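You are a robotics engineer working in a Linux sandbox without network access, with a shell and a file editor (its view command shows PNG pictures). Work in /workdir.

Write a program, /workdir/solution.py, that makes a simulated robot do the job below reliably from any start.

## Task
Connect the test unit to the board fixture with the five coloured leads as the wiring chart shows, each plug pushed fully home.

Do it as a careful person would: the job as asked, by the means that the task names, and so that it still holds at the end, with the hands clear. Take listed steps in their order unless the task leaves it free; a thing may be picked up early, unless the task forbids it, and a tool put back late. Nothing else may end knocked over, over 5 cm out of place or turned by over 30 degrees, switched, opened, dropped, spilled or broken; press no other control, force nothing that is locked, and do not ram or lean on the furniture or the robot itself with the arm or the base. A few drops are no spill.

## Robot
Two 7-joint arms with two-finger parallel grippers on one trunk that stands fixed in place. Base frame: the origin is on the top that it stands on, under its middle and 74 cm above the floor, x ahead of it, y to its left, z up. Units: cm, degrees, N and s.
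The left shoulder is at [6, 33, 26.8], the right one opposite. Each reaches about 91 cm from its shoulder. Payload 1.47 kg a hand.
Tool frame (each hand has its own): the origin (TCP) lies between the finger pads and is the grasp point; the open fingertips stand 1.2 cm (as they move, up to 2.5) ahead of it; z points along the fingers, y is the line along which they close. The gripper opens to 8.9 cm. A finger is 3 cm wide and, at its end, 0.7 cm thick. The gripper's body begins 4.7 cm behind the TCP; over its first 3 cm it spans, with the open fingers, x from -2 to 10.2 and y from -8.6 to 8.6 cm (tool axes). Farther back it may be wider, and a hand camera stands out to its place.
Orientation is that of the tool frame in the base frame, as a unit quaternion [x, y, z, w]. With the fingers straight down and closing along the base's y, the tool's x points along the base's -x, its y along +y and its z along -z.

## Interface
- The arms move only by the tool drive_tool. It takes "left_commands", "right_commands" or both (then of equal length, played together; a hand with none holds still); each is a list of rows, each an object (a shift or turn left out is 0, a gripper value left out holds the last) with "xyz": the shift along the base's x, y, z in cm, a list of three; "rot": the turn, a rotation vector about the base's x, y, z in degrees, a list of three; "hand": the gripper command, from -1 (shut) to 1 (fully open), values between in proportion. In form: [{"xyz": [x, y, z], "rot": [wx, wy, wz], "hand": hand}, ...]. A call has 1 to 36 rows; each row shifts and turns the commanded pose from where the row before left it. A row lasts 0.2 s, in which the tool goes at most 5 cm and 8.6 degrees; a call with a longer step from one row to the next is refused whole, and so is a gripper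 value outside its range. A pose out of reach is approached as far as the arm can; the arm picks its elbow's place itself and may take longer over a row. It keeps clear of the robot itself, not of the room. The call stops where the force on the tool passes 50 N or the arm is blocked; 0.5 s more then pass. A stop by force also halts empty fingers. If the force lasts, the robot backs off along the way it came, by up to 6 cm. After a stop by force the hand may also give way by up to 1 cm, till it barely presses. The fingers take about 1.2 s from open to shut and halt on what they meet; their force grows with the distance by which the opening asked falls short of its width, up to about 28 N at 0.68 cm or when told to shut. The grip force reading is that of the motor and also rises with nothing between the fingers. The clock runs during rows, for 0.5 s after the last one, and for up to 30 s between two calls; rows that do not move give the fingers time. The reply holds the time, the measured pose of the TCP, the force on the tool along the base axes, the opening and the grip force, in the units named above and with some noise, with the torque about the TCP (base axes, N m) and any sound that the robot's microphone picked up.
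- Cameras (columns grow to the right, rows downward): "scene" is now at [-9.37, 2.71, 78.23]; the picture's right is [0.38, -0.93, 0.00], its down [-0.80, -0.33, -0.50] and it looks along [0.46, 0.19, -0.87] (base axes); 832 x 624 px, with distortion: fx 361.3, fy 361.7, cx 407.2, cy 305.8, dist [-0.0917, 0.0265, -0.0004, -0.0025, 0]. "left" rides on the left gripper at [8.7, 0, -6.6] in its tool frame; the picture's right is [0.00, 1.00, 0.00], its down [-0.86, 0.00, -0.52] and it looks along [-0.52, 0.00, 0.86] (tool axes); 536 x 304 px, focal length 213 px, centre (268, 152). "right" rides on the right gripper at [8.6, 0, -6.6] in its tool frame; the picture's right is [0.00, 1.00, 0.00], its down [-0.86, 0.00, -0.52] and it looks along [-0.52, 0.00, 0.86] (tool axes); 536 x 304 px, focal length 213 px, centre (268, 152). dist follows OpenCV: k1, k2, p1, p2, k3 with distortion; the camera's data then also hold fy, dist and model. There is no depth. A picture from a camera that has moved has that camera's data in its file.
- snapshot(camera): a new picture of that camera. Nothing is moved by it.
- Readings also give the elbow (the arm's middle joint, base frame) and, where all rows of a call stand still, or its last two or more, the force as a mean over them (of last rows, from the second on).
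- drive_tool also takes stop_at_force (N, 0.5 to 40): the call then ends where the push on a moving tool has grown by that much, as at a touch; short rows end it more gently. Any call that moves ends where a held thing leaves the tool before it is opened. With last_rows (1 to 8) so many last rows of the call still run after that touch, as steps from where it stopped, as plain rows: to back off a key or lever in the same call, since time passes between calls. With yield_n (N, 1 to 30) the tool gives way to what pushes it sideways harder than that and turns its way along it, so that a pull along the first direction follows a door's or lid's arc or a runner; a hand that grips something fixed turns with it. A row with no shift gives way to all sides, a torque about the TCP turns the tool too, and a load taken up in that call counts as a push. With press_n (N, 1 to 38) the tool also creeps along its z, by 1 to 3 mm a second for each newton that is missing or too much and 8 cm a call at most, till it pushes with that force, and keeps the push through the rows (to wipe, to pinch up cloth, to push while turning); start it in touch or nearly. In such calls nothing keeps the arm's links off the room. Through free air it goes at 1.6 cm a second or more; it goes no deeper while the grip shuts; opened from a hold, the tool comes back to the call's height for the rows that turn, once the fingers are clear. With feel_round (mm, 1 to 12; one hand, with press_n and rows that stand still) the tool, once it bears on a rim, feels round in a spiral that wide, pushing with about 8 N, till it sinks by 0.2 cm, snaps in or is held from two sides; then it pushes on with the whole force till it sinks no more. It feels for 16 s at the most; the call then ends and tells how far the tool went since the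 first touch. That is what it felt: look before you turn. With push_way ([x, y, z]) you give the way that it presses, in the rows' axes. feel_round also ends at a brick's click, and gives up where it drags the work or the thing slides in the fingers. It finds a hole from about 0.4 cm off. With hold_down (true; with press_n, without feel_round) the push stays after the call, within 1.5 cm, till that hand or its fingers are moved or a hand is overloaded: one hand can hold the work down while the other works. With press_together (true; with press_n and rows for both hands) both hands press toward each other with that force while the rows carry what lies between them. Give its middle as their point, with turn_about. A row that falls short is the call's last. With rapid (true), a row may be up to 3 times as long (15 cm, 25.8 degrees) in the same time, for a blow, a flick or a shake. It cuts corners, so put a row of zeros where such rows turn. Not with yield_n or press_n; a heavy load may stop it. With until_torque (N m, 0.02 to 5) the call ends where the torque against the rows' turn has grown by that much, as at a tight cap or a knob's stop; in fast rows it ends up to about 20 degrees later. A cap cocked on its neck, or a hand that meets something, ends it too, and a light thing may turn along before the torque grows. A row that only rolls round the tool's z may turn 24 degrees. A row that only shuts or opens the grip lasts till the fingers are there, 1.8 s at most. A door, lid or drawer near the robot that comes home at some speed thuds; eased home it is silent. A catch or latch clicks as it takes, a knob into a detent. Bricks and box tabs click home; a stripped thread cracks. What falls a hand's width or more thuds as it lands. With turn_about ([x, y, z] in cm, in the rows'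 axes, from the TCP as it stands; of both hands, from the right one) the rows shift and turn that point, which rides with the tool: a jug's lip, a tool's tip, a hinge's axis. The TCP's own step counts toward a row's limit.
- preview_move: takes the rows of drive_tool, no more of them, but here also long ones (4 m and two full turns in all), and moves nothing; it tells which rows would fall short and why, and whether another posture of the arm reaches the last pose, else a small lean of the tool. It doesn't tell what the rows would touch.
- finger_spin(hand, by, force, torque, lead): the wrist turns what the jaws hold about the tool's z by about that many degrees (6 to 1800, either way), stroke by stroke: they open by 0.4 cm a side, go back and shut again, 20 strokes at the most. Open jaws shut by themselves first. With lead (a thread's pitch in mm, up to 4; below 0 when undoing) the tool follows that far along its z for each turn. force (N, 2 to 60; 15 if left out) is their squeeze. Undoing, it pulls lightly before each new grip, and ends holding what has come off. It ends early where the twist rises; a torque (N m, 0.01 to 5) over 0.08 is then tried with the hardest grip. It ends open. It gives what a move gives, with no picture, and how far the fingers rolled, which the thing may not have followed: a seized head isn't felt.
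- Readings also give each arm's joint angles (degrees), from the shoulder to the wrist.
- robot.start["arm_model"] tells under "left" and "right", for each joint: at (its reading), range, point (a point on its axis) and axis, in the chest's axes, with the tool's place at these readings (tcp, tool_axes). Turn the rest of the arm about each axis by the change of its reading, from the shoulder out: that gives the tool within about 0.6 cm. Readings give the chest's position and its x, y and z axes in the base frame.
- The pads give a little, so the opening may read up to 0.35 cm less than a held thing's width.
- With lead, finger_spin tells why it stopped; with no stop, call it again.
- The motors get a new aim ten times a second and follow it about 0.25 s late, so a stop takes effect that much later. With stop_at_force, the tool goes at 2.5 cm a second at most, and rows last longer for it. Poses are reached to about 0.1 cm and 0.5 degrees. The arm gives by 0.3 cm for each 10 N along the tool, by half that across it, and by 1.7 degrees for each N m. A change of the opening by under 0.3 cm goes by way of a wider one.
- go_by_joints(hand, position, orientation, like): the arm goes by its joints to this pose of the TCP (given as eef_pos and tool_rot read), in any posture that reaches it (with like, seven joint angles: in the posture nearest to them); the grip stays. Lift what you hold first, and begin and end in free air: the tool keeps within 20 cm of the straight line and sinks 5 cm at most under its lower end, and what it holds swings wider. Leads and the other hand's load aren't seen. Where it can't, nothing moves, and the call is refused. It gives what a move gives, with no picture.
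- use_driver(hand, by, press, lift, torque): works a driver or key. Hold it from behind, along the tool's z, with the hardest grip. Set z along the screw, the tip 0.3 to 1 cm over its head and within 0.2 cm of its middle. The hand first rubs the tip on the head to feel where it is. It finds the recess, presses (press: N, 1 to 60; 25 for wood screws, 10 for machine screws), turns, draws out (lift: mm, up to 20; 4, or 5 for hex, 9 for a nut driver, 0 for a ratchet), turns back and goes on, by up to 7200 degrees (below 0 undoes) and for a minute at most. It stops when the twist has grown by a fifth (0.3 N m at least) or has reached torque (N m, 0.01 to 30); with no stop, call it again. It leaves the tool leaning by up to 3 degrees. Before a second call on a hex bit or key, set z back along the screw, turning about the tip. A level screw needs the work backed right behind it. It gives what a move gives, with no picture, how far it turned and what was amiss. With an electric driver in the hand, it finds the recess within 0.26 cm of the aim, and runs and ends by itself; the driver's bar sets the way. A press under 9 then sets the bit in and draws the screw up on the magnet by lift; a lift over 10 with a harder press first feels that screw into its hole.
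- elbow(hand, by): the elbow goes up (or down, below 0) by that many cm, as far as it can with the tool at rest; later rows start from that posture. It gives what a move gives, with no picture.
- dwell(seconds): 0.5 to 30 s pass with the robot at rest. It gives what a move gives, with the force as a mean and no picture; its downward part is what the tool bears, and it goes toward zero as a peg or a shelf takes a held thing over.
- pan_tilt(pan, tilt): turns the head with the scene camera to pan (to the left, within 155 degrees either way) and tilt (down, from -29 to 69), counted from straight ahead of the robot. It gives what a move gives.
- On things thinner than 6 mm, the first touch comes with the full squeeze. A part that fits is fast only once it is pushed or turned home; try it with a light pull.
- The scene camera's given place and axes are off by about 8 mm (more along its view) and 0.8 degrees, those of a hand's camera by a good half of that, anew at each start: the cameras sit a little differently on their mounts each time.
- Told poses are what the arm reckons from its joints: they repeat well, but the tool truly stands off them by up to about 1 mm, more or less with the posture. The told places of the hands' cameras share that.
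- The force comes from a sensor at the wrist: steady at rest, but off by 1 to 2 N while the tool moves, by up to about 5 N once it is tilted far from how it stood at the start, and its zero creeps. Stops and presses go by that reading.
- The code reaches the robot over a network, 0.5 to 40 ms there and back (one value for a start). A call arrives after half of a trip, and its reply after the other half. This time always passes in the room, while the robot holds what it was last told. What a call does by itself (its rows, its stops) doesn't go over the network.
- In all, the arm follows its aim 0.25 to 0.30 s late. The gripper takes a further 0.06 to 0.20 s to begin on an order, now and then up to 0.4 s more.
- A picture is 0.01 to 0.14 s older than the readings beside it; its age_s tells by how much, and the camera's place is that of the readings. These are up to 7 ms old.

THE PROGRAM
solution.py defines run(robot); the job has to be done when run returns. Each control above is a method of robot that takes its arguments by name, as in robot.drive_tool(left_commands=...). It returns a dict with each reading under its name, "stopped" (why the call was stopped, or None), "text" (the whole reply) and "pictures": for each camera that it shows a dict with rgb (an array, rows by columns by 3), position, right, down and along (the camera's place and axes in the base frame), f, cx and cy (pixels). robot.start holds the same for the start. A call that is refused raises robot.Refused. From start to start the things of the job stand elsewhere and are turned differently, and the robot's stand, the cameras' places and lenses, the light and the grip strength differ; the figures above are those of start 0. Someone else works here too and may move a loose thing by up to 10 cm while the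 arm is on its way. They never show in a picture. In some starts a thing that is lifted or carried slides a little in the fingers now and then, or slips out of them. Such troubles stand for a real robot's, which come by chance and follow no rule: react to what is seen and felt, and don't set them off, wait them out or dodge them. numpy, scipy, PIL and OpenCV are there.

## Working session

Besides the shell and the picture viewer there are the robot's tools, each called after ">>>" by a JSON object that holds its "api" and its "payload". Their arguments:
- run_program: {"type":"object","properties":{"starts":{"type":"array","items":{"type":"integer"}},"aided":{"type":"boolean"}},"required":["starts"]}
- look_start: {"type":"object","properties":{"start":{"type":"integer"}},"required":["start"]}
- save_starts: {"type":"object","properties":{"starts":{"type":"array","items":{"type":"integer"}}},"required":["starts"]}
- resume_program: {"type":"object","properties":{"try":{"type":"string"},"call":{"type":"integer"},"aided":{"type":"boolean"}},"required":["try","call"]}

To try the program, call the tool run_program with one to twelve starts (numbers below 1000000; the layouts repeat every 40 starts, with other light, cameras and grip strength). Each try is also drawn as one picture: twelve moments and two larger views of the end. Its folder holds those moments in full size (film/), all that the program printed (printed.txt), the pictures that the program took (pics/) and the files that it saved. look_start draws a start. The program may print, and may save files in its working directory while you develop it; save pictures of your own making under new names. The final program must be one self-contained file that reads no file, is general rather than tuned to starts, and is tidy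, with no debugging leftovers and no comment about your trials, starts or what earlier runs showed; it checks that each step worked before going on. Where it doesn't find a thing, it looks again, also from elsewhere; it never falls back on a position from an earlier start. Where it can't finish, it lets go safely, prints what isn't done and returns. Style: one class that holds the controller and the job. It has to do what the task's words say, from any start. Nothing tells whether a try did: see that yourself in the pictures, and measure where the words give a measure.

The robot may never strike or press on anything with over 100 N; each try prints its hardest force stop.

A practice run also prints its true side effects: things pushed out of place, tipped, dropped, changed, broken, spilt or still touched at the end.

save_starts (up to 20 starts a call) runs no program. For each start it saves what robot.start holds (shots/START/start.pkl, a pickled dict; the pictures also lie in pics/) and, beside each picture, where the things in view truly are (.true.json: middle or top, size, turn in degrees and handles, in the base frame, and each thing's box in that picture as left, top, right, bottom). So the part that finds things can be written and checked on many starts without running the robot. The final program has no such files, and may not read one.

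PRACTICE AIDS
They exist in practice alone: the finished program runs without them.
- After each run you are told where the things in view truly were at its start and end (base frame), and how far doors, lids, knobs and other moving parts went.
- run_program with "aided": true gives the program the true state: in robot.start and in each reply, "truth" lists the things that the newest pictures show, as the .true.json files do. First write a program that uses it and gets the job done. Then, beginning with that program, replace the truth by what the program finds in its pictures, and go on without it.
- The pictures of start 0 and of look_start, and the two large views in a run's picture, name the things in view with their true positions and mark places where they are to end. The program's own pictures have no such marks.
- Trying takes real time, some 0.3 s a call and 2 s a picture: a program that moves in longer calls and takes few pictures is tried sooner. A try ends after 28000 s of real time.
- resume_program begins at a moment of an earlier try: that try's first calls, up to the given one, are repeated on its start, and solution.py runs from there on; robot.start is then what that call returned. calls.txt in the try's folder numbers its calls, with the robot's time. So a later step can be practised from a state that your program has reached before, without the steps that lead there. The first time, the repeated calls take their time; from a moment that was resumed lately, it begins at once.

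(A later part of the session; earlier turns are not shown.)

```bash
cd /workdir && cat dev/p1_base.py
```

```text
"""Connect the test unit to the board fixture with five leads, as the wiring chart shows.

Lengths are in cm, angles in degrees, forces in N. Bench coordinates are (u, n, z):
u runs along the socket faces, n points out of them, z is up.
"""
import collections
import itertools

import cv2
import numpy as np
from scipy import ndimage
from scipy.optimize import least_squares
from scipy.spatial.transform import Rotation

HANDS = ("right", "left")
COLOURS = ("red", "yellow", "green", "blue", "black")
UP = np.array([0.0, 0.0, 1.0])

# The equipment.
SOCKET_PITCH, SOCKET_HEIGHT, SOCKET_RADIUS = 3.8, 4.0, 0.85
BOX_HALF_WIDTH, BOX_HEIGHT, BOX_DEPTH, BOARD_HEIGHT = 10.4, 8.3, 13.0, 12.5
BENCH_EDGE, FOOT_RADIUS = 28.3, 6.5
BODY_LENGTH, BODY_HALF, PIN_LENGTH, SLEEVE_LENGTH = 3.0, 0.65, 1.4, 1.0
CABLE_RADIUS, LEAD_LENGTH = 0.2, 46.0

# The grid on which the bench top is mapped.
MAP_STEP = 0.15
MAP_U, MAP_N = np.arange(-52, 52, MAP_STEP), np.arange(-5, 32, MAP_STEP)

# The gripper.
FULL_OPENING, TIP_AHEAD, FINGER_HALF = 8.9, 2.5, 1.5
GRASP_OPENING, GRASP_SETBACK, SAG = 2.2, 0.6, 0.12
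CARRY_HEIGHT, HOVER_HEIGHT = 8.8, 12.0
PUSH_FORCE, SNAG_FORCE = 18, 10
MOST_STEPS = 26
# The upper arm leans back no further than this, so that the elbow stays off the partition.
LEAN_BACK = -36


# ---------------------------------------------------------------- geometry

def unit(v):
    return np.asarray(v, float) / np.linalg.norm(v)


def wrap(angle):
    return (angle + 180.0) % 360.0 - 180.0


def direction(yaw):
    return np.array([np.cos(np.radians(yaw)), np.sin(np.radians(yaw)), 0.0])


def bearing(v):
    return np.degrees(np.arctan2(v[1], v[0]))


def turn(vector):
    return Rotation.from_rotvec(vector, degrees=True).as_matrix()


def turn_between(start, end):
    return Rotation.from_matrix(end @ start.T).as_rotvec(degrees=True)


def tool_axes(pose):
    """The tool's axes for a pose (x, y, z, heading, pitch, roll).

    The fingers point down and the camera, behind them, looks toward the heading.
    Pitch swings the fingertips toward the heading, roll swings them to its left.
    """
    heading, pitch, roll = pose[3:]
    return Rotation.from_euler("ZXY", [heading, roll, -pitch], degrees=True).as_matrix() * [-1, 1, -1]


def tool_pose(place, axes, near_heading):
    heading, roll, pitch = Rotation.from_matrix(axes * [-1, 1, -1]).as_euler("ZXY", degrees=True)
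    return np.r_[place, near_heading + wrap(heading - near_heading), -pitch, roll]


def arm_chain(model, joints):
    """The tool's place and axes, and each joint's point and axis, in the chest's frame."""
    rotation, shift = np.eye(3), np.zeros(3)
    points, axes = [], []
    for point, axis, change in zip(model["point"], model["axis"], joints - model["at"]):
        points.append(rotation @ point + shift)
        axes.append(rotation @ axis)
        step = cv2.Rodrigues(axis * np.radians(change))[0]
        shift = rotation @ (point - step @ point) + shift
        rotation = rotation @ step
    return rotation @ model["tcp"] + shift, rotation @ model["tool_axes"].T, np.array(points), np.array(axes)


def arm_posture(model, place, axes):
    """Joint angles for a tool pose with the elbow over the line from shoulder to wrist, or None."""
    azimuth = bearing(place - model["point"][0])
    sense = np.sign(model["axis"][0][2])
    joints = np.array([sense * azimuth, 10.0, 0.0, 100.0, 0.0, 70.0, sense * wrap(azimuth - bearing(axes[:, 0]))])
    free = [0, 1, 3, 4, 5, 6]
    for _ in range(40):
        tcp, now, points, pivots = arm_chain(model, joints)
        error = np.r_[place - tcp, 20 * np.radians(turn_between(now, axes))]
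        if np.linalg.norm(error) < 0.02:
            inside = (joints > model["range"][:, 0] + 4) & (joints < model["range"][:, 1] - 4)
            return joints if inside.all() and joints[1] > LEAN_BACK else None
        jacobian = np.hstack([np.cross(pivots, tcp - points), 20 * pivots]).T[:, free]
        step = np.degrees(np.linalg.solve(jacobian.T @ jacobian + np.eye(6), jacobian.T @ error))
        joints[free] += step * min(1.0, 25 / np.abs(step).max())
    return None


# ---------------------------------------------------------------- cameras

def corrected(picture, mount):
    """The picture with its camera shifted, turned and refocused by the seven numbers in mount."""
    told = np.stack([picture["right"], picture["down"], picture["along"]], axis=1)
    scale = 1 + mount[6] / 100
    return {"rgb": picture["rgb"], "told": picture, "at": picture["position"] + told @ mount[:3],
            "axes": told @ turn(mount[3:6]), "dist": picture.get("dist"),
            "focal": np.array([picture["f"], picture.get("fy", picture["f"])]) * scale,
            "centre": np.array([picture["cx"], picture["cy"]]) - 0.5}


def project(view, points):
    local = (np.asarray(points, float) - view["at"]) @ view["axes"]
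    flat = local[..., :2] / np.maximum(local[..., 2:], 1e-3)
    if view["dist"] is not None:
        k1, k2, p1, p2, k3 = view["dist"]
        flat = np.clip(flat, -3, 3)
        x, y = flat[..., 0], flat[..., 1]
        r2 = x * x + y * y
        radial = 1 + r2 * (k1 + r2 * (k2 + r2 * k3))
        flat = np.stack([x * radial + 2 * p1 * x * y + p2 * (r2 + 2 * x * x),
                         y * radial + p1 * (r2 + 2 * y * y) + 2 * p2 * x * y], axis=-1)
    return flat * view["focal"] + view["centre"]


def in_picture(view, pixels, margin=0):
    height, width = view["rgb"].shape[:2]
    return ((pixels >= margin) & (pixels <= np.array([width, height]) - 1 - margin)).all(axis=-1)


def slide_to_height(view, points, height):
    """Move points along their lines of sight to the given height."""
    rays = points - view["at"]
    return view["at"] + rays * ((height - view["at"][2]) / rays[..., 2:])


def plane_grid(origin, across, down, xs, ys):
    return origin + xs[None, :, None] * across + ys[:, None, None] * down


def sample(image, pixels):
    pixels = np.clip(pixels, -1e4, 1e4).astype(np.float32)
    return cv2.remap(image, pixels[..., 0], pixels[..., 1], cv2.INTER_LINEAR, borderMode=cv2.BORDER_REPLICATE)


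def grey(view):
    return cv2.cvtColor(view["rgb"], cv2.COLOR_RGB2GRAY).astype(np.float32)


# ---------------------------------------------------------------- sockets

def socket_places(row):
    """The five socket mouths of a row, given as its middle's x, y, z and the yaw of its line."""
    return row[:3] + np.outer(np.arange(-2, 3) * SOCKET_PITCH, direction(row[3]))


def socket_scores(view, middle, yaw, half_width, half_height, step):
    """How well each point of an upright plane matches a socket's dark disc. Returns points and scores."""
    rim = int(round(1.25 / step))
    wide, high = int(half_width / step) + rim, int(half_height / step) + rim
    points = plane_grid(middle, direction(yaw), UP, np.arange(-wide, wide + 1) * step,
                        np.arange(-high, high + 1) * step)
    pixels = project(view, points)
    patch = np.log(sample(grey(view), pixels) + 8)
    radius = np.hypot(*np.mgrid[-rim:rim + 1, -rim:rim + 1]) * step
    disc = np.clip((radius - SOCKET_RADIUS) / 0.2 + 0.5, 0, 1).astype(np.float32)
    scores = cv2.matchTemplate(patch, disc, cv2.TM_CCOEFF_NORMED)
    whole = ndimage.minimum_filter(in_picture(view, pixels), 2 * rim + 1)[rim:-rim, rim:-rim]
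    return points[rim:-rim, rim:-rim], np.where(whole, scores, 0)


def find_rows(view, middle, yaw):
    """Rows of five sockets near an upright plane, best first."""
    points, scores = socket_scores(view, middle, yaw, 45, 10, 0.1)
    peaks = (scores > 0.62) & (scores == ndimage.maximum_filter(scores, 15))
    spots, merit = slide_to_height(view, points[peaks], SOCKET_HEIGHT), scores[peaks]
    found = []
    for first, last in itertools.combinations(spots, 2):
        if abs(np.linalg.norm(last - first) / (4 * SOCKET_PITCH) - 1) > 0.05:
            continue
        gaps = np.linalg.norm(np.linspace(first, last, 5)[:, None] - spots, axis=2)
        if gaps.min(axis=1).max() < 0.45:
            line = yaw + (bearing(last - first) - yaw + 90) % 180 - 90
            found.append((merit[gaps.argmin(axis=1)].mean(), np.r_[(first + last) / 2, line]))
    rows = []
    for score, row in sorted(found, key=lambda item: -item[0]):
        if score > 0.72 and all(np.linalg.norm(row[:2] - other[:2]) > 1.8 * BOX_HALF_WIDTH for other in rows):
            rows.append(row)
    return rows


def socket_pixel(view, place, yaw, reach):
    """Where the socket expected at a place shows in the picture, or None if it is hidden."""
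    points, scores = socket_scores(view, place, yaw, reach, reach, 0.04)
    i, j = np.unravel_index(scores.argmax(), scores.shape)
    if scores[i, j] < 0.8 or not (0 < i < scores.shape[0] - 1 and 0 < j < scores.shape[1] - 1):
        return None
    top = scores[i - 1:i + 2, j - 1:j + 2]
    if top.min() <= 0:
        return None
    spot = points[i, j].copy()
    for line, way in ((top[:, 1], UP), (top[1], direction(yaw))):
        spot += way * 0.02 * (line[0] - line[2]) / min(line[0] - 2 * line[1] + line[2], -1e-6)
    return project(view, spot)


def adjust(sightings, mount, rows):
    """Fit a hand camera's mounting error and the socket rows to all sightings of the sockets."""
    start = np.r_[mount, np.ravel(rows)]

    def misfit(x):
        now = x[7:].reshape(-1, 4)
        places = np.array([socket_places(row) for row in now])
        errors = [(project(corrected(picture, x[:7]), places[boxes, sockets]) - pixels).ravel() / 0.3
                  for picture, boxes, sockets, pixels in sightings]
        return np.concatenate(errors + [x[:3] / 0.5, x[3:6] / 0.5, [x[6] / 0.3], (now[:, 2] - SOCKET_HEIGHT) / 0.05,
                                        (x[7:] - start[7:]) / 10])

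    fit = least_squares(misfit, start, loss="soft_l1", f_scale=2.0)
    return fit.x[:7], fit.x[7:].reshape(-1, 4)


def lead_line(view):
    """The middle and the yaw of the bundle of leads in the head camera's picture, or None."""
    points = plane_grid(np.array([-20.0, -80.0, 0.3]), np.array([0.0, 1, 0]), np.array([1.0, 0, 0]),
                        np.arange(0, 160, 0.2), np.arange(0, 120, 0.2))
    pixels = project(view, points)
    top = np.log(sample(view["rgb"], pixels).astype(np.float32) + 10)
    tint = top - top.mean(axis=2, keepdims=True)
    ground = cv2.medianBlur(np.clip(tint * 100 + 128, 0, 255).astype(np.uint8), 21)
    stands_out = np.linalg.norm(tint - (ground - 128.0) / 100, axis=2) > 0.2
    labels, _ = ndimage.label(stands_out & in_picture(view, pixels), np.ones((3, 3)))
    strands = []
    for index, box in enumerate(ndimage.find_objects(labels), 1):
        spots = points[box][labels[box] == index]
        if len(spots) < 150:
            continue
        way = np.linalg.svd(spots - spots.mean(axis=0), full_matrices=False)[2][0]
        length = np.ptp(spots @ way)
        if 25 < length < 70 and len(spots) * 0.04 < 2.2 * length and np.linalg.norm(spots.mean(axis=0)) < 65:
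            strands.append((spots.mean(axis=0), way * np.sign(way @ spots.mean(axis=0)), len(spots)))
    if not strands:
        return None
    middles, ways, sizes = (np.array(column) for column in zip(*strands))
    return np.average(middles, axis=0, weights=sizes) * [1, 1, 0], bearing(sizes @ ways)
```

```bash
cd /workdir && cat dev/p7_plan.py
```

```text
    # ------------------------------------------------------------ planning

    def clearance(self, pose, but=None):
        """How far the hand stays from the boxes, the robot's feet and the plugs, bar one that it is after."""
        points = pose[:3] + HAND_POINTS @ tool_axes(pose).T
        local = self.bench(points)
        gaps = [self.foot_distance(points) - np.where(points[:, 2] < BOX_HEIGHT, FOOT_RADIUS, FOOT_RADIUS - 2)]
        for box, hand in enumerate(HANDS):
            u = self.bench(self.rows[hand][box][:3])[0]
            left, right = u - BOX_HALF_WIDTH, u + BOX_HALF_WIDTH
            gaps.append(block_distance(local, (left, -BOX_DEPTH, -9), (right, 0, BOX_HEIGHT)))
        gaps.append(block_distance(local, (left + 3, -BOX_DEPTH, -9), (right - 3, -1.5, BOARD_HEIGHT)))
        for colour, box in self.plugged:
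            u = self.bench(self.socket(HANDS[box], colour, box)[0])[0]
            gaps.append(block_distance(local, (u - BODY_HALF, 0, -9), (u + BODY_HALF, 5.5, SOCKET_HEIGHT + BODY_HALF)))
        for plug in self.loose:
            if but is None or (plug["colour"], plug["box"]) != (but["colour"], but["box"]):
                own = (points - plug["at"]) @ plug_axes(plug["heading"])
                gaps.append(block_distance(own, (-2.3, -0.5, -9), (2.6, 0.5, BODY_HALF)))
        return np.min(gaps)

    def fits(self, hand, pose, but=None):
        """Whether the hand can come down along its fingers to a pose."""
        way_down = [pose, raised(pose, pose[2] + 3), raised(pose, HOVER_HEIGHT)]
        return (all(self.clearance(step, but) > 0.15 for step in way_down)
                and all(self.posture(hand, step) is not None for step in (pose, raised(pose, HOVER_HEIGHT + 4))))

    def lowered(self, pose, room, gap):
        """The pose moved along the fingers until their tips are a gap above the bench, and above any other cable."""
        axes = tool_axes(pose)
        tips = pose[:3] + TIP_POINTS @ axes.T
        floor = np.where(self.on_map(room, tips) < 0.2, 2 * CABLE_RADIUS + 0.07, gap)
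        return raised(pose, pose[2] + (floor - tips[:, 2]).max())

    def plug_grasp(self, plug, room, style):
        """The pose that grasps a plug in a style (flip, pitch, roll), or None if the hand has no room for it."""
        flip, pitch, roll = style
        pose = np.r_[plug["at"], plug["heading"] + flip, pitch, roll]
        pose[:3] += tool_axes(pose) @ [0 if flip else GRASP_SETBACK, 0, -2.2]
        pose = self.lowered(pose, room, 0.05 if roll else 0.18)
        depth = (plug["at"] - pose[:3]) @ tool_axes(pose)[:, 2]
        return pose if depth < TIP_AHEAD + 0.16 and self.clearance(pose, plug) > 0.15 else None

    def plugging_hand(self, plug):
        """The hand nearer to the plug's box; after every third failure the other one takes its turn."""
        return HANDS[(plug["box"] + self.faults[plug["colour"], plug["box"]] // 3) % 2]

    def grasps(self, plug):
        """The best few ways to grasp a plug, as (hand, style, pose)."""
        room = self.room(plug["colour"])
        first = self.plugging_hand(plug)
        found = []
        for flip, pitch, roll in itertools.product((0, 180), (0, 14, -12), (0, 8, -8, 13, -13, 18, -18)):
            pose = self.plug_grasp(plug, room, (flip, pitch, roll))
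            if pose is not None:
                penalty = (abs(roll) + abs(pitch)) / 5 + 8 * (flip > 0 or pitch < 0)
                found += [(penalty + 8 * (hand != first), hand, (flip, pitch, roll), pose) for hand in HANDS]
        ranked = [grasp[1:] for grasp in sorted(found, key=lambda grasp: grasp[0])]
        return list(itertools.islice((grasp for grasp in ranked if self.fits(grasp[0], grasp[2], plug)), 8))

    def anchor(self, colour, box):
        """Where a lead's cable is free to bend once it is plugged into a box."""
        mouth, inward = self.socket(HANDS[box], colour, box)
        return (mouth - 7 * inward) * [1, 1, 0]

    def other_end(self, plug):
        """Where the lead's other end is, if that is known, and whether it is plugged in."""
        if (plug["colour"], 1 - plug["box"]) in self.plugged:
            return self.anchor(plug["colour"], 1 - plug["box"]), True
        others = [other["at"] for other in self.loose if other["colour"] == plug["colour"] and other["box"] != plug["box"]]
        return (others[0] if others else None), False

    def setbacks(self, plug):
        return sum(colour == plug["colour"] and np.linalg.norm(place - plug["at"]) < 2.5 for colour, place in self.misses)

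    def urgency(self, plug):
        """Low for a plug that later leads would bury and whose plugging in spoils nothing for the others."""
        u, n, _ = self.bench(plug["at"])
        cost = n + max(abs(u) - 20, 0)
        anchor = self.anchor(plug["colour"], plug["box"])
        end, fixed = self.other_end(plug)
        if end is not None and not fixed:
            dragged = trailed(end, anchor, LEAD_LENGTH - 7)
            pull = np.linalg.norm((dragged - end)[:2])
            cost += 0.4 * pull + 12 * (pull > 2 and self.bench(dragged)[1] < 8)
        onward = self.world(0, 14, 0) if end is None else end
        mouth = self.socket(HANDS[plug["box"]], plug["colour"], plug["box"])[0] * [1, 1, 0]
        hanging = np.r_[np.linspace(mouth, anchor, 6), np.linspace(anchor, anchor + 12 * unit(onward - anchor), 8)]
        for other in self.loose:
            cost += 25 * (other is not plug and np.linalg.norm(hanging - other["at"], axis=1).min() < 4.5)
        return cost + 6 * self.setbacks(plug) + 3 * self.faults[plug["colour"], plug["box"]] + 15 * plug["hidden"]

    def open_ground(self, points, room):
        """How good places are for a plug to lie: clear of other leads, of the boxes and of the bench's edge."""
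        n = self.bench(points)[..., 1]
        inside = np.minimum.reduce([n - 13, BENCH_EDGE - 8 - n, self.foot_distance(points) - 19])
        return np.minimum(self.on_map(room, points), 2.6) + 0.6 * np.minimum(inside, 0)

    def cable_grasps(self, plug):
        """Places to pinch a plug's cable, nearest to the plug first, as (hand, pose)."""
        own = self.layers[COLOURS.index(plug["colour"])]
        ridge = cv2.GaussianBlur(own, (0, 0), 0.25 / MAP_STEP)
        points = self.map_points(CABLE_RADIUS)
        strand = points[own > 0.4]
        crest = (ridge > 0.25) & (ridge == ndimage.maximum_filter(ridge, (7, 1))) | \
                (ridge > 0.25) & (ridge == ndimage.maximum_filter(ridge, (1, 7)))
        room = self.room(plug["colour"])
        end, fixed = self.other_end(plug)
        last = -np.inf
        for spot in sorted(points[crest], key=lambda spot: np.linalg.norm(spot - plug["at"])):
            distance = np.linalg.norm(spot - plug["at"])
            near = strand[np.linalg.norm(strand - spot, axis=1) < 2.0]
            if distance < max(5 + self.setbacks(plug) // 2 * 3, last + 0.7) or len(near) < 25 or self.on_map(room, spot) < 1.3:
                continue
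            if end is not None and np.linalg.norm(spot - end) < (8 if fixed else 5):
                continue
            _, spread, ways = np.linalg.svd(near - near.mean(axis=0), full_matrices=False)
            if spread[0] < 0.95 * np.sqrt(len(near)) or spread[1] > 0.25 * spread[0]:
                continue
            last = distance
            hands = HANDS if self.bench(spot)[0] < -4 else HANDS[::-1]
            for hand, flip in itertools.product(hands, (0, 180)):
                pose = self.lowered(np.r_[near.mean(axis=0), bearing(ways[0]) + flip, 0, 0], room, 0.0)
                if pose[2] < TIP_AHEAD + 0.1 and self.fits(hand, pose):
                    yield hand, pose
```

```bash
cd /workdir && cat dev/p8_act.py
```

```text
    # ------------------------------------------------------------ handling

    def hover(self, hand, pose):
        """Bring the hand over a grasp. Returns what its camera shows there, or None."""
        above = raised(pose, HOVER_HEIGHT)
        if self.move(hand, raised(pose, HOVER_HEIGHT + 4), above, opening=GRASP_OPENING, rest=2):
            return self.study(self.look(hand), HOVER_HEIGHT + 8)
        return None

    def come_down(self, hand, pose):
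        """Lower the hand to a pose by feel. Returns how far above it the hand stopped."""
        near = raised(pose, pose[2] + 1.8)
        if self.move(hand, raised(pose, np.clip(self.aim[hand][2], near[2], CARRY_HEIGHT)), near, step=2.0, rest=0):
            self.move(hand, pose, step=0.2, stop_at_force=4)
        return self.tool(hand)[0][2] - pose[2]

    def holds(self, hand):
        return abs(self.state[hand + "_opening"] - 2 * BODY_HALF) < 0.2

    def let_go(self, hand):
        self.grip(hand, GRASP_OPENING)

    def look_closely(self, hand, plug, pose):
        """The plug as it shows from right above its grasp, though it may have been moved, or None."""
        view = self.hover(hand, pose)
        if view is None:
            return None
        layers, visible = self.lead_map(view, CABLE_RADIUS)
        self.layers = np.where(visible, layers, self.layers).astype(np.float32)
        seen = fit_lying(view, plug["colour"], plug["at"], [plug["heading"], plug["heading"] + 180])
        if seen["overlap"] < 0.65:
            nearby = [other for other in self.find_plugs(view, [plug["colour"]])
                      if np.linalg.norm(other["at"] - plug["at"]) < 13]
            seen = max(nearby + [seen], key=lambda other: other["overlap"])
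        print("closeup", plug["colour"], self.bench(seen["at"]).round(2), round(wrap(seen["heading"] - self.yaw)), round(seen["overlap"], 2), round(overlaid(view, seen), 2))  # DEV
        if seen["overlap"] < 0.5:
            self.phantoms.append((plug["colour"], plug["at"]))
            return None
        return dict(plug, **seen, hidden=overlaid(view, seen))

    def line_up(self, plug):
        """Bring a hand over a plug. Returns the hand, the plug as seen from there, the grasp's style and its pose."""
        for _ in range(3):
            for hand, style, pose in self.grasps(plug):
                self.make_room(hand)
                if self.reaches(hand, raised(pose, HOVER_HEIGHT + 4), pose, self.way_out(pose)):
                    break
            else:
                return None
            print("HANDLE", plug["colour"], plug["box"], self.bench(plug["at"])[:2].round(1), hand, style, self.state["t"])  # DEV
            seen = self.look_closely(hand, plug, pose)
            if seen is None or seen["hidden"] > 0.12 + 0.15 * self.setbacks(plug):
                return None
            pose = self.plug_grasp(seen, self.room(plug["colour"]), style)
            if (pose is not None and np.linalg.norm(seen["at"] - plug["at"]) < 2
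                    and abs(wrap(seen["heading"] - plug["heading"])) < 20):
                return hand, seen, style, pose
            plug = seen
        return None

    def pick_up(self, hand, plug, style, pose):
        """Grasp a plug, and nothing else, and lift it. Returns its middle in the tool frame, or None."""
        if self.come_down(hand, pose) > 0.55:
            return None
        self.grip(hand, 0)
        place, axes = self.tool(hand)
        roll = np.radians(abs(style[2]))
        middle = (plug["at"] + UP * BODY_HALF * (np.cos(roll) + np.sin(roll) - 1) - place) @ axes * [1, 0, 1]
        view = self.study(self.look(hand), 9)
        caught = overlaid(view, dict(plug, at=place + axes @ middle, heading=self.aim[hand][3] + style[0]))
        print("caught", round(caught, 2), self.state[hand + "_opening"]) if caught > 0.15 or not self.holds(hand) else None  # DEV
        if not self.holds(hand) or caught > 0.3 + 0.06 * self.setbacks(plug):
            self.let_go(hand)
            return None
        clear = raised(self.aim[hand], self.aim[hand][2] + 1.0)
        back = clear - np.r_[1.5 * direction(plug["heading"]), 0, 0, 0]
        if self.clearance(back, plug) < 0:
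            back = clear
        if self.carry(hand, clear, back, raised(back, CARRY_HEIGHT)):
            return middle
        self.come_down(hand, pose)
        self.let_go(hand)
        return None

    def carry(self, hand, *poses):
        """Take the held plug through the poses. False if its cable snags or it slips out."""
        return self.move(hand, *poses, step=1.5, rest=0, stop_at_force=SNAG_FORCE) and self.holds(hand)

    def holding(self, middle, place, heading, pitch):
        """The tool pose that holds a plug level, with its middle at a place."""
        pose = np.r_[place, heading, pitch, 0.0]
        pose[:3] -= tool_axes(pose) @ middle
        return pose

    def socket_path(self, hand, plug, middle, pitch):
        """The poses on the way to the plug's socket; the last one has the plug home."""
        mouth, inward = self.socket(hand, plug["colour"], plug["box"])
        poses = [self.holding(middle, mouth + SAG * UP - inward * (BODY_LENGTH / 2 + out), bearing(inward), pitch)
                 for out in (6.5, PIN_LENGTH + 1.8, PIN_LENGTH + 1.2, 0)]
        poses[0][2] = poses[1][2] = CARRY_HEIGHT
        return poses

    def press(self, hand, inward, rows, **options):
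        """Push the held plug toward its socket while the rows run. True if it snaps in."""
        self.drive(hand, rows, press_n=PUSH_FORCE, push_way=inward.tolist(), **options)
        return self.heard("snap")

    def rock(self, hand, mouth, inward, pitches):
        """Pitch the hand about the socket's mouth, pushing, until a plug that is held askew lines up and snaps in."""
        axis = np.cross(inward, UP)
        for goal in pitches:
            while abs(goal - self.aim[hand][4]) > 2:
                step = 3 * np.sign(goal - self.aim[hand][4])
                before = self.aim[hand][4]
                if self.press(hand, inward, [{"rot": (axis * step / 2).tolist()}] * 2 + [{}],
                              turn_about=(mouth - self.aim[hand][:3]).tolist()):
                    return True
                print("  rock", round(self.aim[hand][4], 1), self.bench(self.aim[hand][:3]).round(2), self.state[hand + "_wrist_force"], self.state[hand + "_torque"], self.state["stopped"])  # DEV
                if abs(self.state[hand + "_wrist_force"][2]) > 20 or (self.aim[hand][4] - before) / step < 0.3:
                    break
        return False

    def push_home(self, hand, plug, path):
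        """Feel the held plug into its socket and push until it snaps in; failing that, draw it out again."""
        mouth, inward = self.socket(hand, plug["colour"], plug["box"])
        snapped = self.press(hand, inward, [{}] * 5, feel_round=7)
        off = self.aim[hand][:3] - path[-1][:3]
        print("push", plug["colour"], plug["box"], "snap" if snapped else "NO", (self.bench(off + self.origin)).round(2), self.state[hand + "_opening"], self.state["t"])  # DEV
        if not snapped and -off @ inward < PIN_LENGTH - 0.4:
            self.look(hand)  # DEV
            pitch = path[-1][4]
            snapped = self.rock(hand, mouth, inward, (pitch + 20, pitch - 8)[::1 if off[2] > -0.05 else -1])
            print("rocked", snapped, round(self.aim[hand][4] - pitch, 1))  # DEV
        if snapped and self.holds(hand):
            return True
        self.look(hand)  # DEV
        out = self.aim[hand].copy()
        out[:3] += inward * ((path[1][:3] - out[:3]) @ inward)
        self.move(hand, out, step=0.4)
        self.carry(hand, path[1], path[0])
        return False

    def plug_in(self, hand, plug, path):
        """Carry the held plug to its socket and push it home. True if it snapped in there."""
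        if not (self.carry(hand, self.way_out(self.aim[hand]), *path[:2]) and self.carry(hand, path[2])):
            return False
        return self.push_home(hand, plug, path)

    def put_down(self, hand, plug, middle, style):
        """Lay the held plug on an open piece of bench, trailing its cable; if that snags, wherever it has got to."""
        room = self.room(plug["colour"])
        end, fixed = self.other_end(plug)
        spots = self.map_points(BODY_HALF)[::8, ::8].reshape(-1, 3)
        away = spots - (self.world(0, 14, 0) if end is None else end)
        span = np.linalg.norm(away[:, :2], axis=1)
        ways = away * [1, 1, 0] / (span[:, None] + 1e-6)
        merit = np.min([self.open_ground(spots + ways * along, room) for along in (-4, -2, 0, 2)], axis=0)
        merit -= 0.04 * np.abs(self.bench(spots)[:, 0] - (22 if plug["box"] else -22))
        merit -= 0.05 * np.maximum(LEAD_LENGTH - 14 - span, 0)
        merit -= (1.0 if fixed else 0.1) * np.maximum(span - (LEAD_LENGTH - (9 if fixed else 2)), 0)
        out = self.way_out(self.aim[hand])
        for index in np.argsort(-merit)[:800:8]:
            pose = self.holding(middle, spots[index], bearing(ways[index]) + style[0], style[1])
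            if self.fits(hand, pose, plug) and self.reaches(hand, out, raised(pose, CARRY_HEIGHT), pose):
                print("put down at", self.bench(pose[:3]).round(1))  # DEV
                if self.carry(hand, out, raised(pose, CARRY_HEIGHT)):
                    self.come_down(hand, pose)
                    return
                break
        for here in (self.aim[hand], out):
            pose = self.holding(middle, here[:3] * [1, 1, 0] + UP * BODY_HALF, here[3], style[1])
            if self.clearance(pose, plug) > 0:
                break
        print("put down here", self.bench(pose[:3]).round(1))  # DEV
        self.come_down(hand, pose)

    def finish_with(self, hand, plug, middle, style, seated):
        """Let go of a plug that is home, or else lay it down."""
        if seated:
            self.plugged.add((plug["colour"], plug["box"]))
        elif self.grip(hand, 0) > CABLE_RADIUS:
            self.put_down(hand, plug, middle, style)
        self.let_go(hand)

    def handle(self, plug, insert=True):
        """Pick a plug up and plug it in, or lay it in the open if that can't be done from this grasp."""
        ready = self.line_up(plug)
        middle = None if ready is None else self.pick_up(*ready)
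        if middle is None:
            self.misses.append((plug["colour"], plug["at"]))
            return
        hand, plug, style, _ = ready
        seated = False
        if insert and hand == self.plugging_hand(plug) and style[0] == 0 and style[1] >= 0:
            path = self.socket_path(hand, plug, middle, style[1])
            seated = self.reaches(hand, self.way_out(self.aim[hand]), *path) and self.plug_in(hand, plug, path)
        self.faults[plug["colour"], plug["box"]] += not seated
        self.finish_with(hand, plug, middle, style, seated)

    def reseat(self, plug, gap):
        """Grasp a plug that stands out of its socket by a gap and push it home."""
        hand = HANDS[plug["box"]]
        middle = np.array([-GRASP_SETBACK, 0, 2.2])
        path = self.socket_path(hand, plug, middle, 0)
        pose = path[-1] - np.r_[gap * direction(path[-1][3]) + SAG * UP, 0, 0, 0]
        self.make_room(hand)
        if self.move(hand, raised(pose, HOVER_HEIGHT), opening=GRASP_OPENING) and self.come_down(hand, pose) < 0.5:
            self.grip(hand, 0)
            self.finish_with(hand, plug, middle, (0, 0, 0), self.holds(hand) and self.push_home(hand, plug, path))

    def pull_goal(self, hand, plug, pose):
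        """Where to take a pinched cable so that the plug trails after it onto open bench, or None."""
        pinch = pose[:3] * [1, 1, 0]
        length = np.linalg.norm((pinch - plug["at"])[:2])
        end, fixed = self.other_end(plug)
        spots = self.map_points(0)[::8, ::8].reshape(-1, 3)
        landing = trailed(plug["at"], spots, length + 1.5)
        merit = self.open_ground(landing, self.room(plug["colour"])) - 0.04 * np.linalg.norm(spots - pinch, axis=1)
        n = self.bench(spots)[:, 1]
        merit -= 9 * ((n < 10) | (n > BENCH_EDGE - 4.5) | (np.linalg.norm((landing - plug["at"])[:, :2], axis=1) < 4))
        if end is not None:
            slack = LEAD_LENGTH - length - (8 if fixed else 0) - np.linalg.norm((spots - end)[:, :2], axis=1)
            merit += (2.0 if fixed else 0.05) * np.minimum(slack, 0)
        for index in np.argsort(-merit)[:120:4]:
            goal = np.r_[spots[index] + UP * pose[2], pose[3:]]
            if merit[index] > -6 and self.fits(hand, raised(goal, pose[2] + 1.5)):
                return raised(goal, pose[2] + 1.5)
        return None

    def pull_free(self, plug):
        """Pinch the cable of a plug that can't be grasped and draw the plug out. False if there is no way to."""
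        for hand, pose in itertools.islice(self.cable_grasps(plug), 12):
            goal = self.pull_goal(hand, plug, pose)
            if goal is None:
                continue
            self.make_room(hand)
            if self.reaches(hand, raised(pose, HOVER_HEIGHT + 4), pose, goal):
                break
        else:
            return False
        print("PULL", plug["colour"], plug["box"], self.bench(plug["at"]).round(1), hand, self.bench(pose[:3]).round(1), self.bench(goal[:3]).round(1))  # DEV
        self.misses.append((plug["colour"], plug["at"]))
        view = self.hover(hand, pose)
        if view is None:
            return True
        own = self.lead_map(view, CABLE_RADIUS)[0][COLOURS.index(plug["colour"])]
        strand = self.map_points(pose[2])[own > 0.5]
        strand = strand[np.linalg.norm(strand - pose[:3], axis=1) < 2.0]
        if len(strand) < 15:
            return True
        pose[:3] = strand.mean(axis=0)
        if self.clearance(pose) > 0 and self.come_down(hand, pose) < 0.2 and 0.05 < self.grip(hand, 0) < 0.6:
            self.move(hand, raised(pose, goal[2]), goal, step=0.5, stop_at_force=6)
            self.look(hand)  # DEV
        self.let_go(hand)
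        return True

    # ------------------------------------------------------------ the job

    def inspect(self):
        """Look closely at all the sockets, note which plugs are home, and push in any that stands out."""
        gaps = {}
        for box, hand in enumerate(HANDS):
            self.withdraw()
            self.move(hand, self.facing(self.bench(self.rows[hand][box][:3])[0], 3, 15), rest=2)
            view = self.study(self.look(hand), 20)
            gaps.update({(colour, box): self.standing_out(view, colour, box) for colour in COLOURS})
        self.plugged = {end for end, gap in gaps.items() if gap is not None and gap < 0.35}
        self.in_doubt = False
        for (colour, box), gap in gaps.items():
            if gap is not None and (colour, box) not in self.plugged:
                self.reseat({"colour": colour, "box": box}, gap)
                self.in_doubt = True

    def next_step(self):
        """Do the most useful thing for the leads as they lie now."""
        grasps = [self.grasps(plug) for plug in self.loose]
        order = sorted(range(len(self.loose)), key=lambda index: self.urgency(self.loose[index]))
        print("STOCK", len(self.plugged), [(self.loose[i]["colour"], *self.bench(self.loose[i]["at"])[:2].round().astype(int).tolist(), round(self.loose[i]["overlap"], 2), grasps[i][0][1] if grasps[i] else None) for i in order])  # DEV
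        for index in order:
            plug = self.loose[index]
            if not grasps[index] or self.setbacks(plug) % 2:
                if self.setbacks(plug) < 6 and self.pull_free(plug):
                    return
                for other, ways in zip(self.loose, grasps):
                    if not grasps[index] and ways and other["colour"] == plug["colour"] and self.bench(other["at"])[1] < 9:
                        self.handle(other, insert=False)
                        return
        for index in order:
            if grasps[index]:
                self.handle(self.loose[index])
                return

    def connect(self):
        """Plug in end after end, until a close look shows all of them home."""
        for _ in range(MOST_STEPS):
            if self.in_doubt or len(self.plugged) == 2 * len(COLOURS):
                self.inspect()
            if len(self.plugged) < 2 * len(COLOURS):
                self.take_stock()
                self.next_step()
            elif not self.in_doubt:
                return
```

```bash
cd /workdir && cat dev/build.sh dev/run_dev.py dev/ed.py dev/hooks.py; cat dev/p5_class.py
```

```text
#!/bin/bash
# usage: build.sh [runfile]
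cd /workdir; cat dev/p[0-9]*.py > dev/core.py
if [ -n "$1" ]; then cat dev/core.py dev/hooks.py $1 > solution.py; fi
python3 -m py_compile dev/core.py solution.py
def run(robot):
    job=LeadJob(robot); _instrument(job)
    try:
        job.survey()
        job.connect()
        job.withdraw()
        print('END',len(job.plugged),job.state['t'])
    except Exception:
        print(_tb.format_exc())
    finally:
        _dump(job)
def sub(f,a,b,cnt=1):
    s=open(f).read(); assert a in s,(f,a); open(f,'w').write(s.replace(a,b,cnt))
def between(f,a,b,new):
    s=open(f).read(); i=s.index(a); j=s.index(b,i) if b else len(s); open(f,'w').write(s[:i]+new+s[j:])


# ---- dev hooks
import pickle as _pk, time as _time, traceback as _tb
_log=open('log.txt','w',buffering=1) if __name__!='solution_check' else None
import builtins as _b
def print(*a,**k): _b.print(*a,file=_log,**k)
def _instrument(job):
    mv=job.move
    def move(hand,*poses,**kw):
        ok=mv(hand,*poses,**kw); s=job.state
        p,R=job.tool(hand); e=p-np.array(poses[-1])[:3]
        snd=[x for x in s['text'].split('\n') if 'heard' in x]
        print(f"  [{s['t']:.1f}] {hand[0]} ->{np.round(job.bench(p),2)} h{wrap(job.aim[hand][3]-job.yaw-90):.0f} e{np.round(e,2)} F{s.get(hand+'_mean force',s[hand+'_wrist_force'])} o{s[hand+'_opening']} q{np.round(s[hand+'_joint angles']).astype(int)} {'' if ok else 'NOT-ARRIVED'} {(s['stopped'] or '')[:90]} {snd or ''}")
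        return ok
    job.move=move
    job._views=[]
    lk=job.look
    def look(c):
        v=lk(c); job._views.append(dict(cam=c,told=v['told'],t=job.state['t'],tool=job.tool(c) if c in HANDS else None,opening=job.state.get(c+'_opening'),mount=job.mount.get(c),tag=_tb.extract_stack()[-2].name))
        return v
    job.look=look
def _dump(job):
    vs=[]
    for v in job._views:
        t=dict(v['told']); t['png']=cv2.imencode('.png',t.pop('rgb'))[1]; vs.append(dict(v,told=t))
    keep={k:getattr(job,k,None) for k in ('mount','rows','origin','yaw','model','chest','wiring','plugged')}
    _pk.dump(dict(keep,views=vs),open('dump.pkl','wb'))


class LeadJob:
    """Finds the sockets, reads the chart, and plugs in the leads one end at a time."""

    def __init__(self, robot):
        self.robot = robot
        self.state = robot.start
        self.model = {hand: {key: np.array(value, float) for key, value in robot.start["arm_model"][hand].items()}
                      for hand in HANDS}
        self.chest = np.array(robot.start["chest position"])
        self.aim = {}
        for hand in HANDS:
            self.take_aim(hand)
        self.mount = {hand: np.zeros(7) for hand in HANDS}
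        self.sightings = {hand: [] for hand in HANDS}
        self.rows = {}
        self.origin, self.yaw = np.zeros(3), 0.0
        self.wiring = {}
        self.plugged, self.in_doubt = set(), False
        self.loose, self.layers = [], None
        self.misses, self.phantoms = [], []
        self.faults = collections.Counter()

    # ------------------------------------------------------------ frames

    def world(self, u, n, z):
        return self.origin + u * direction(self.yaw) + n * direction(self.yaw - 90) + z * UP

    def bench(self, points):
        return (points - self.origin) @ np.stack([direction(self.yaw), direction(self.yaw - 90), UP], axis=1)

    def facing(self, u, n, z, swing=0.0, pitch=0.0):
        """A tool pose, given in bench coordinates, that looks at the socket faces."""
        return np.r_[self.world(u, n, z), self.yaw + 90 + swing, pitch, 0.0]

    def home(self, hand):
        return self.facing(-21 if hand == "right" else 21, 18.5, 24)

    # ------------------------------------------------------------ motion

    def tool(self, hand):
        return np.array(self.state[hand + "_eef_pos"]), Rotation.from_quat(self.state[hand + "_tool_rot"]).as_matrix()

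    def take_aim(self, hand):
        """Take the measured pose for the commanded one, its heading wound as the wrist joint is."""
        place, axes = self.tool(hand)
        wrist = self.state[hand + "_joint angles"][6] * np.sign(self.model[hand]["axis"][0][2])
        self.aim[hand] = tool_pose(place, axes, self.neutral_heading(hand, place) - wrist)

    def neutral_heading(self, hand, place):
        return bearing(place - self.chest - self.model[hand]["point"][0]) + 180

    def posture(self, hand, pose):
        return arm_posture(self.model[hand], pose[:3] - self.chest, tool_axes(pose))

    def rows_through(self, hand, poses, step, angle):
        """Rows that lead through the poses in straight lines."""
        rows, last = [], self.aim[hand]
        for pose in poses:
            pose = np.array(pose, float)
            neutral = self.neutral_heading(hand, pose[:3])
            pose[3] = neutral + wrap(pose[3] - neutral)
            change = pose - last
            count = int(np.ceil(max(np.linalg.norm(change[:3]) / step, np.abs(change[3:]).sum() / angle, 1e-6)))
            for between in np.linspace(last, pose, count + 1)[1:]:
                rows.append({"xyz": (between - last)[:3].tolist(),
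                             "rot": turn_between(tool_axes(last), tool_axes(between)).tolist()})
                last = between
        return rows

    def reaches(self, hand, *poses):
        rows = self.rows_through(hand, poses, 30, 45)
        return "every row is in reach" in self.robot.preview_move(**{hand + "_commands": rows})["text"]

    def drive(self, hand, rows, **options):
        self.state = self.robot.drive_tool(**{hand + "_commands": rows}, **options)
        self.take_aim(hand)
        self.in_doubt |= self.heard("pop")

    def heard(self, sound):
        return any(line.startswith("heard") and sound in line for line in self.state["text"].splitlines())

    def move(self, hand, *poses, opening=None, step=4.5, rest=1, **options):
        """Drive through the poses. True if the tool was not stopped and arrived."""
        rows = self.rows_through(hand, poses, step, 8.3)
        if opening is not None:
            rows[0]["hand"] = 2 * opening / FULL_OPENING - 1
        rows += [{}] * rest
        for first in range(0, len(rows), 36):
            self.drive(hand, rows[first:first + 36], **options)
            if self.state["stopped"]:
                return False
        return self.is_at(hand, poses[-1])

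    def is_at(self, hand, pose):
        return np.linalg.norm(self.aim[hand][:3] - pose[:3]) < 0.7

    def grip(self, hand, opening):
        """Open or shut the fingers where they stand. Returns the opening that they reach."""
        self.move(hand, self.aim[hand], opening=opening, rest=2)
        return self.state[hand + "_opening"]

    def go_home(self, hand):
        """Lift the empty hand clear of everything and take it, in its plain posture, to where it overlooks the bench."""
        home = self.home(hand)
        if self.is_at(hand, home):
            return
        if self.aim[hand][2] < 16:
            above = raised(self.aim[hand], max(self.aim[hand][2], 10.5))
            self.move(hand, above, self.way_out(above, 17), rest=0)
        arrived = self.move(hand, home, opening=FULL_OPENING)
        if not arrived or abs(self.state[hand + "_joint angles"][2]) > 18:
            self.settle(hand, home)

    def way_out(self, pose, height=CARRY_HEIGHT):
        """The pose lifted to a height and moved clear of the boxes' faces."""
        out = raised(pose, height)
        out[:3] += max(8 - self.bench(out[:3])[1], 0) * direction(self.yaw - 90)
        return out

    def withdraw(self):
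        for hand in sorted(HANDS, key=lambda hand: self.aim[hand][2]):
            self.go_home(hand)

    def make_room(self, hand):
        """Take the other hand out of this one's way."""
        other, parked = ("left", self.facing(36, 16, 28)) if hand == "right" else ("right", self.facing(-27, 42, 28))
        if not self.is_at(other, parked):
            self.withdraw()
            self.move(other, parked, rest=0)

    def settle(self, hand, pose):
        """Go to a pose in free air and bring the arm into its plain posture there."""
        joints = self.posture(hand, pose)
        if joints is not None:
            try:
                self.state = self.robot.go_by_joints(
                    hand=hand, position=pose[:3].tolist(), like=joints.tolist(),
                    orientation=Rotation.from_matrix(tool_axes(pose)).as_quat().tolist())
                self.take_aim(hand)
            except self.robot.Refused:
                pass
        return self.is_at(hand, pose) or self.move(hand, pose)

    def look(self, camera):
        picture = self.robot.snapshot(camera=camera)["pictures"][camera]
        view = corrected(picture, self.mount.get(camera, np.zeros(7)))
        if camera in HANDS:
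            view.update(tool=self.tool(camera), opening=self.state[camera + "_opening"])
        return view

    # ------------------------------------------------------------ finding the boxes

    def find_bench(self):
        """Place the bench frame roughly, from the bundle of leads that lies along the boxes."""
        line = lead_line(corrected(self.robot.start["pictures"]["scene"], np.zeros(7)))
        for pan, tilt in ((0, 60), (30, 55), (-30, 55), (10, 45)):
            if line is not None:
                break
            self.state = self.robot.pan_tilt(pan=pan, tilt=tilt)
            line = lead_line(self.look("scene"))
        if line is None:
            raise RuntimeError("the leads are nowhere to be seen")
        self.yaw = line[1]
        self.origin = line[0] - 17 * direction(self.yaw - 90)

    def find_boxes(self):
        """Look for the two rows of sockets and lay the bench frame through them."""
        for u, n, z, swing in ((-8, 24, 28, 0), (-8, 16, 28, 0), (-12, 30, 30, 0), (-20, 22, 30, -25), (-4, 22, 22, 15)):
            self.settle("right", self.facing(u, n, z, swing, 12))
            view = self.look("right")
            for guess in (0, -6, 6):
                rows = find_rows(view, self.world(0, guess, SOCKET_HEIGHT), self.yaw)[:2]
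                if len(rows) == 2:
                    rows.sort(key=lambda row: self.bench(row[:3])[0])
                    self.rows = {hand: np.array(rows) for hand in HANDS}
                    self.lay_frame(rows)
                    return
        raise RuntimeError("the sockets are nowhere to be seen")

    def lay_frame(self, rows):
        self.origin = (rows[0][:3] + rows[1][:3]) / 2 * [1, 1, 0]
        self.yaw = bearing(rows[1][:3] - rows[0][:3])

    def sight_sockets(self, hand, view, reach):
        """Note where the sockets show in a picture and refit the hand's camera to all such notes."""
        seen = []
        for box, row in enumerate(self.rows[hand]):
            for socket, place in enumerate(socket_places(row)):
                if np.linalg.norm(place - view["at"]) < 50 and in_picture(view, project(view, place), 10):
                    pixel = socket_pixel(view, place, row[3], reach)
                    if pixel is not None:
                        seen.append((box, socket, pixel))
        if len(seen) < 2:
            return 0
        self.sightings[hand].append((view["told"], *(np.array(column) for column in zip(*seen))))
        self.mount[hand], self.rows[hand] = adjust(self.sightings[hand], self.mount[hand], self.rows[hand])
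        return len(seen)

    def calibrate(self, hand):
        """View the nearer box's sockets from several sides. Returns the readings of its labels."""
        box = HANDS.index(hand)
        middle = self.bench(self.rows[hand][box][:3])[0]
        inward = 1 if hand == "right" else -1
        self.sight_sockets(hand, self.look(hand), 1.6)
        pictures = []
        for u, n, z, swing, pitch in ((0, 5, 12, 0, 35), (-4, 5, 14, -35 * inward, 15), (6, 5, 14, 35 * inward, 15),
                                      (0, 4, 12, 0, 0)):
            if self.move(hand, self.facing(middle + inward * u, n, z, swing, pitch), rest=2):
                view = self.look(hand)
                if self.sight_sockets(hand, view, 1.4):
                    pictures.append(view["told"])
        self.go_home(hand)
        labels = [socket_labels(corrected(picture, self.mount[hand]), self.rows[hand][box]) for picture in pictures]
        labels = [reading for reading in labels if reading is not None]
        if not labels:
            raise RuntimeError("the sockets' labels can't be read")
        return labels

    def read_chart(self, labels):
        """Find each lead's two sockets by matching what the chart says with the boxes' labels."""
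        for pose in ((30, 4, 27, -15, 48), (26, 8, 28, -5, 45), (24, 6, 30, -35, 46), (34, 10, 28, -15, 40),
                     (20, 14, 30, -20, 42), (36, 0, 30, -30, 45)):
            self.move("left", self.facing(*pose), rest=2)
            entries = chart_entries(self.look("left"))
            if entries is None:
                continue
            sockets, margins = zip(*(pair_up(np.max([column @ reading.T for reading in readings], axis=0))
                                     for column, readings in zip(entries, labels)))
            print("chart", sockets, np.round(margins, 2))  # DEV
            if min(margins) > 0.25:
                self.wiring = dict(zip(COLOURS, zip(*sockets)))
                return
        raise RuntimeError("the wiring chart can't be read")

    def survey(self):
        """Find the sockets, measure them with both hands' cameras, and read the chart."""
        self.find_bench()
        self.find_boxes()
        self.move("right", self.home("right"))
        high = self.aim["left"].copy()
        high[2] = max(high[2], 42)
        self.move("left", high)
        self.settle("left", self.home("left") + [0, 0, 16, 0, 0, 0])
        self.move("left", self.home("left"), rest=2)
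        labels = [self.calibrate("right")]
        self.rows["left"] = self.rows["right"].copy()
        labels.append(self.calibrate("left"))
        self.lay_frame([self.rows["right"][0], self.rows["left"][1]])
        self.read_chart(labels)
```

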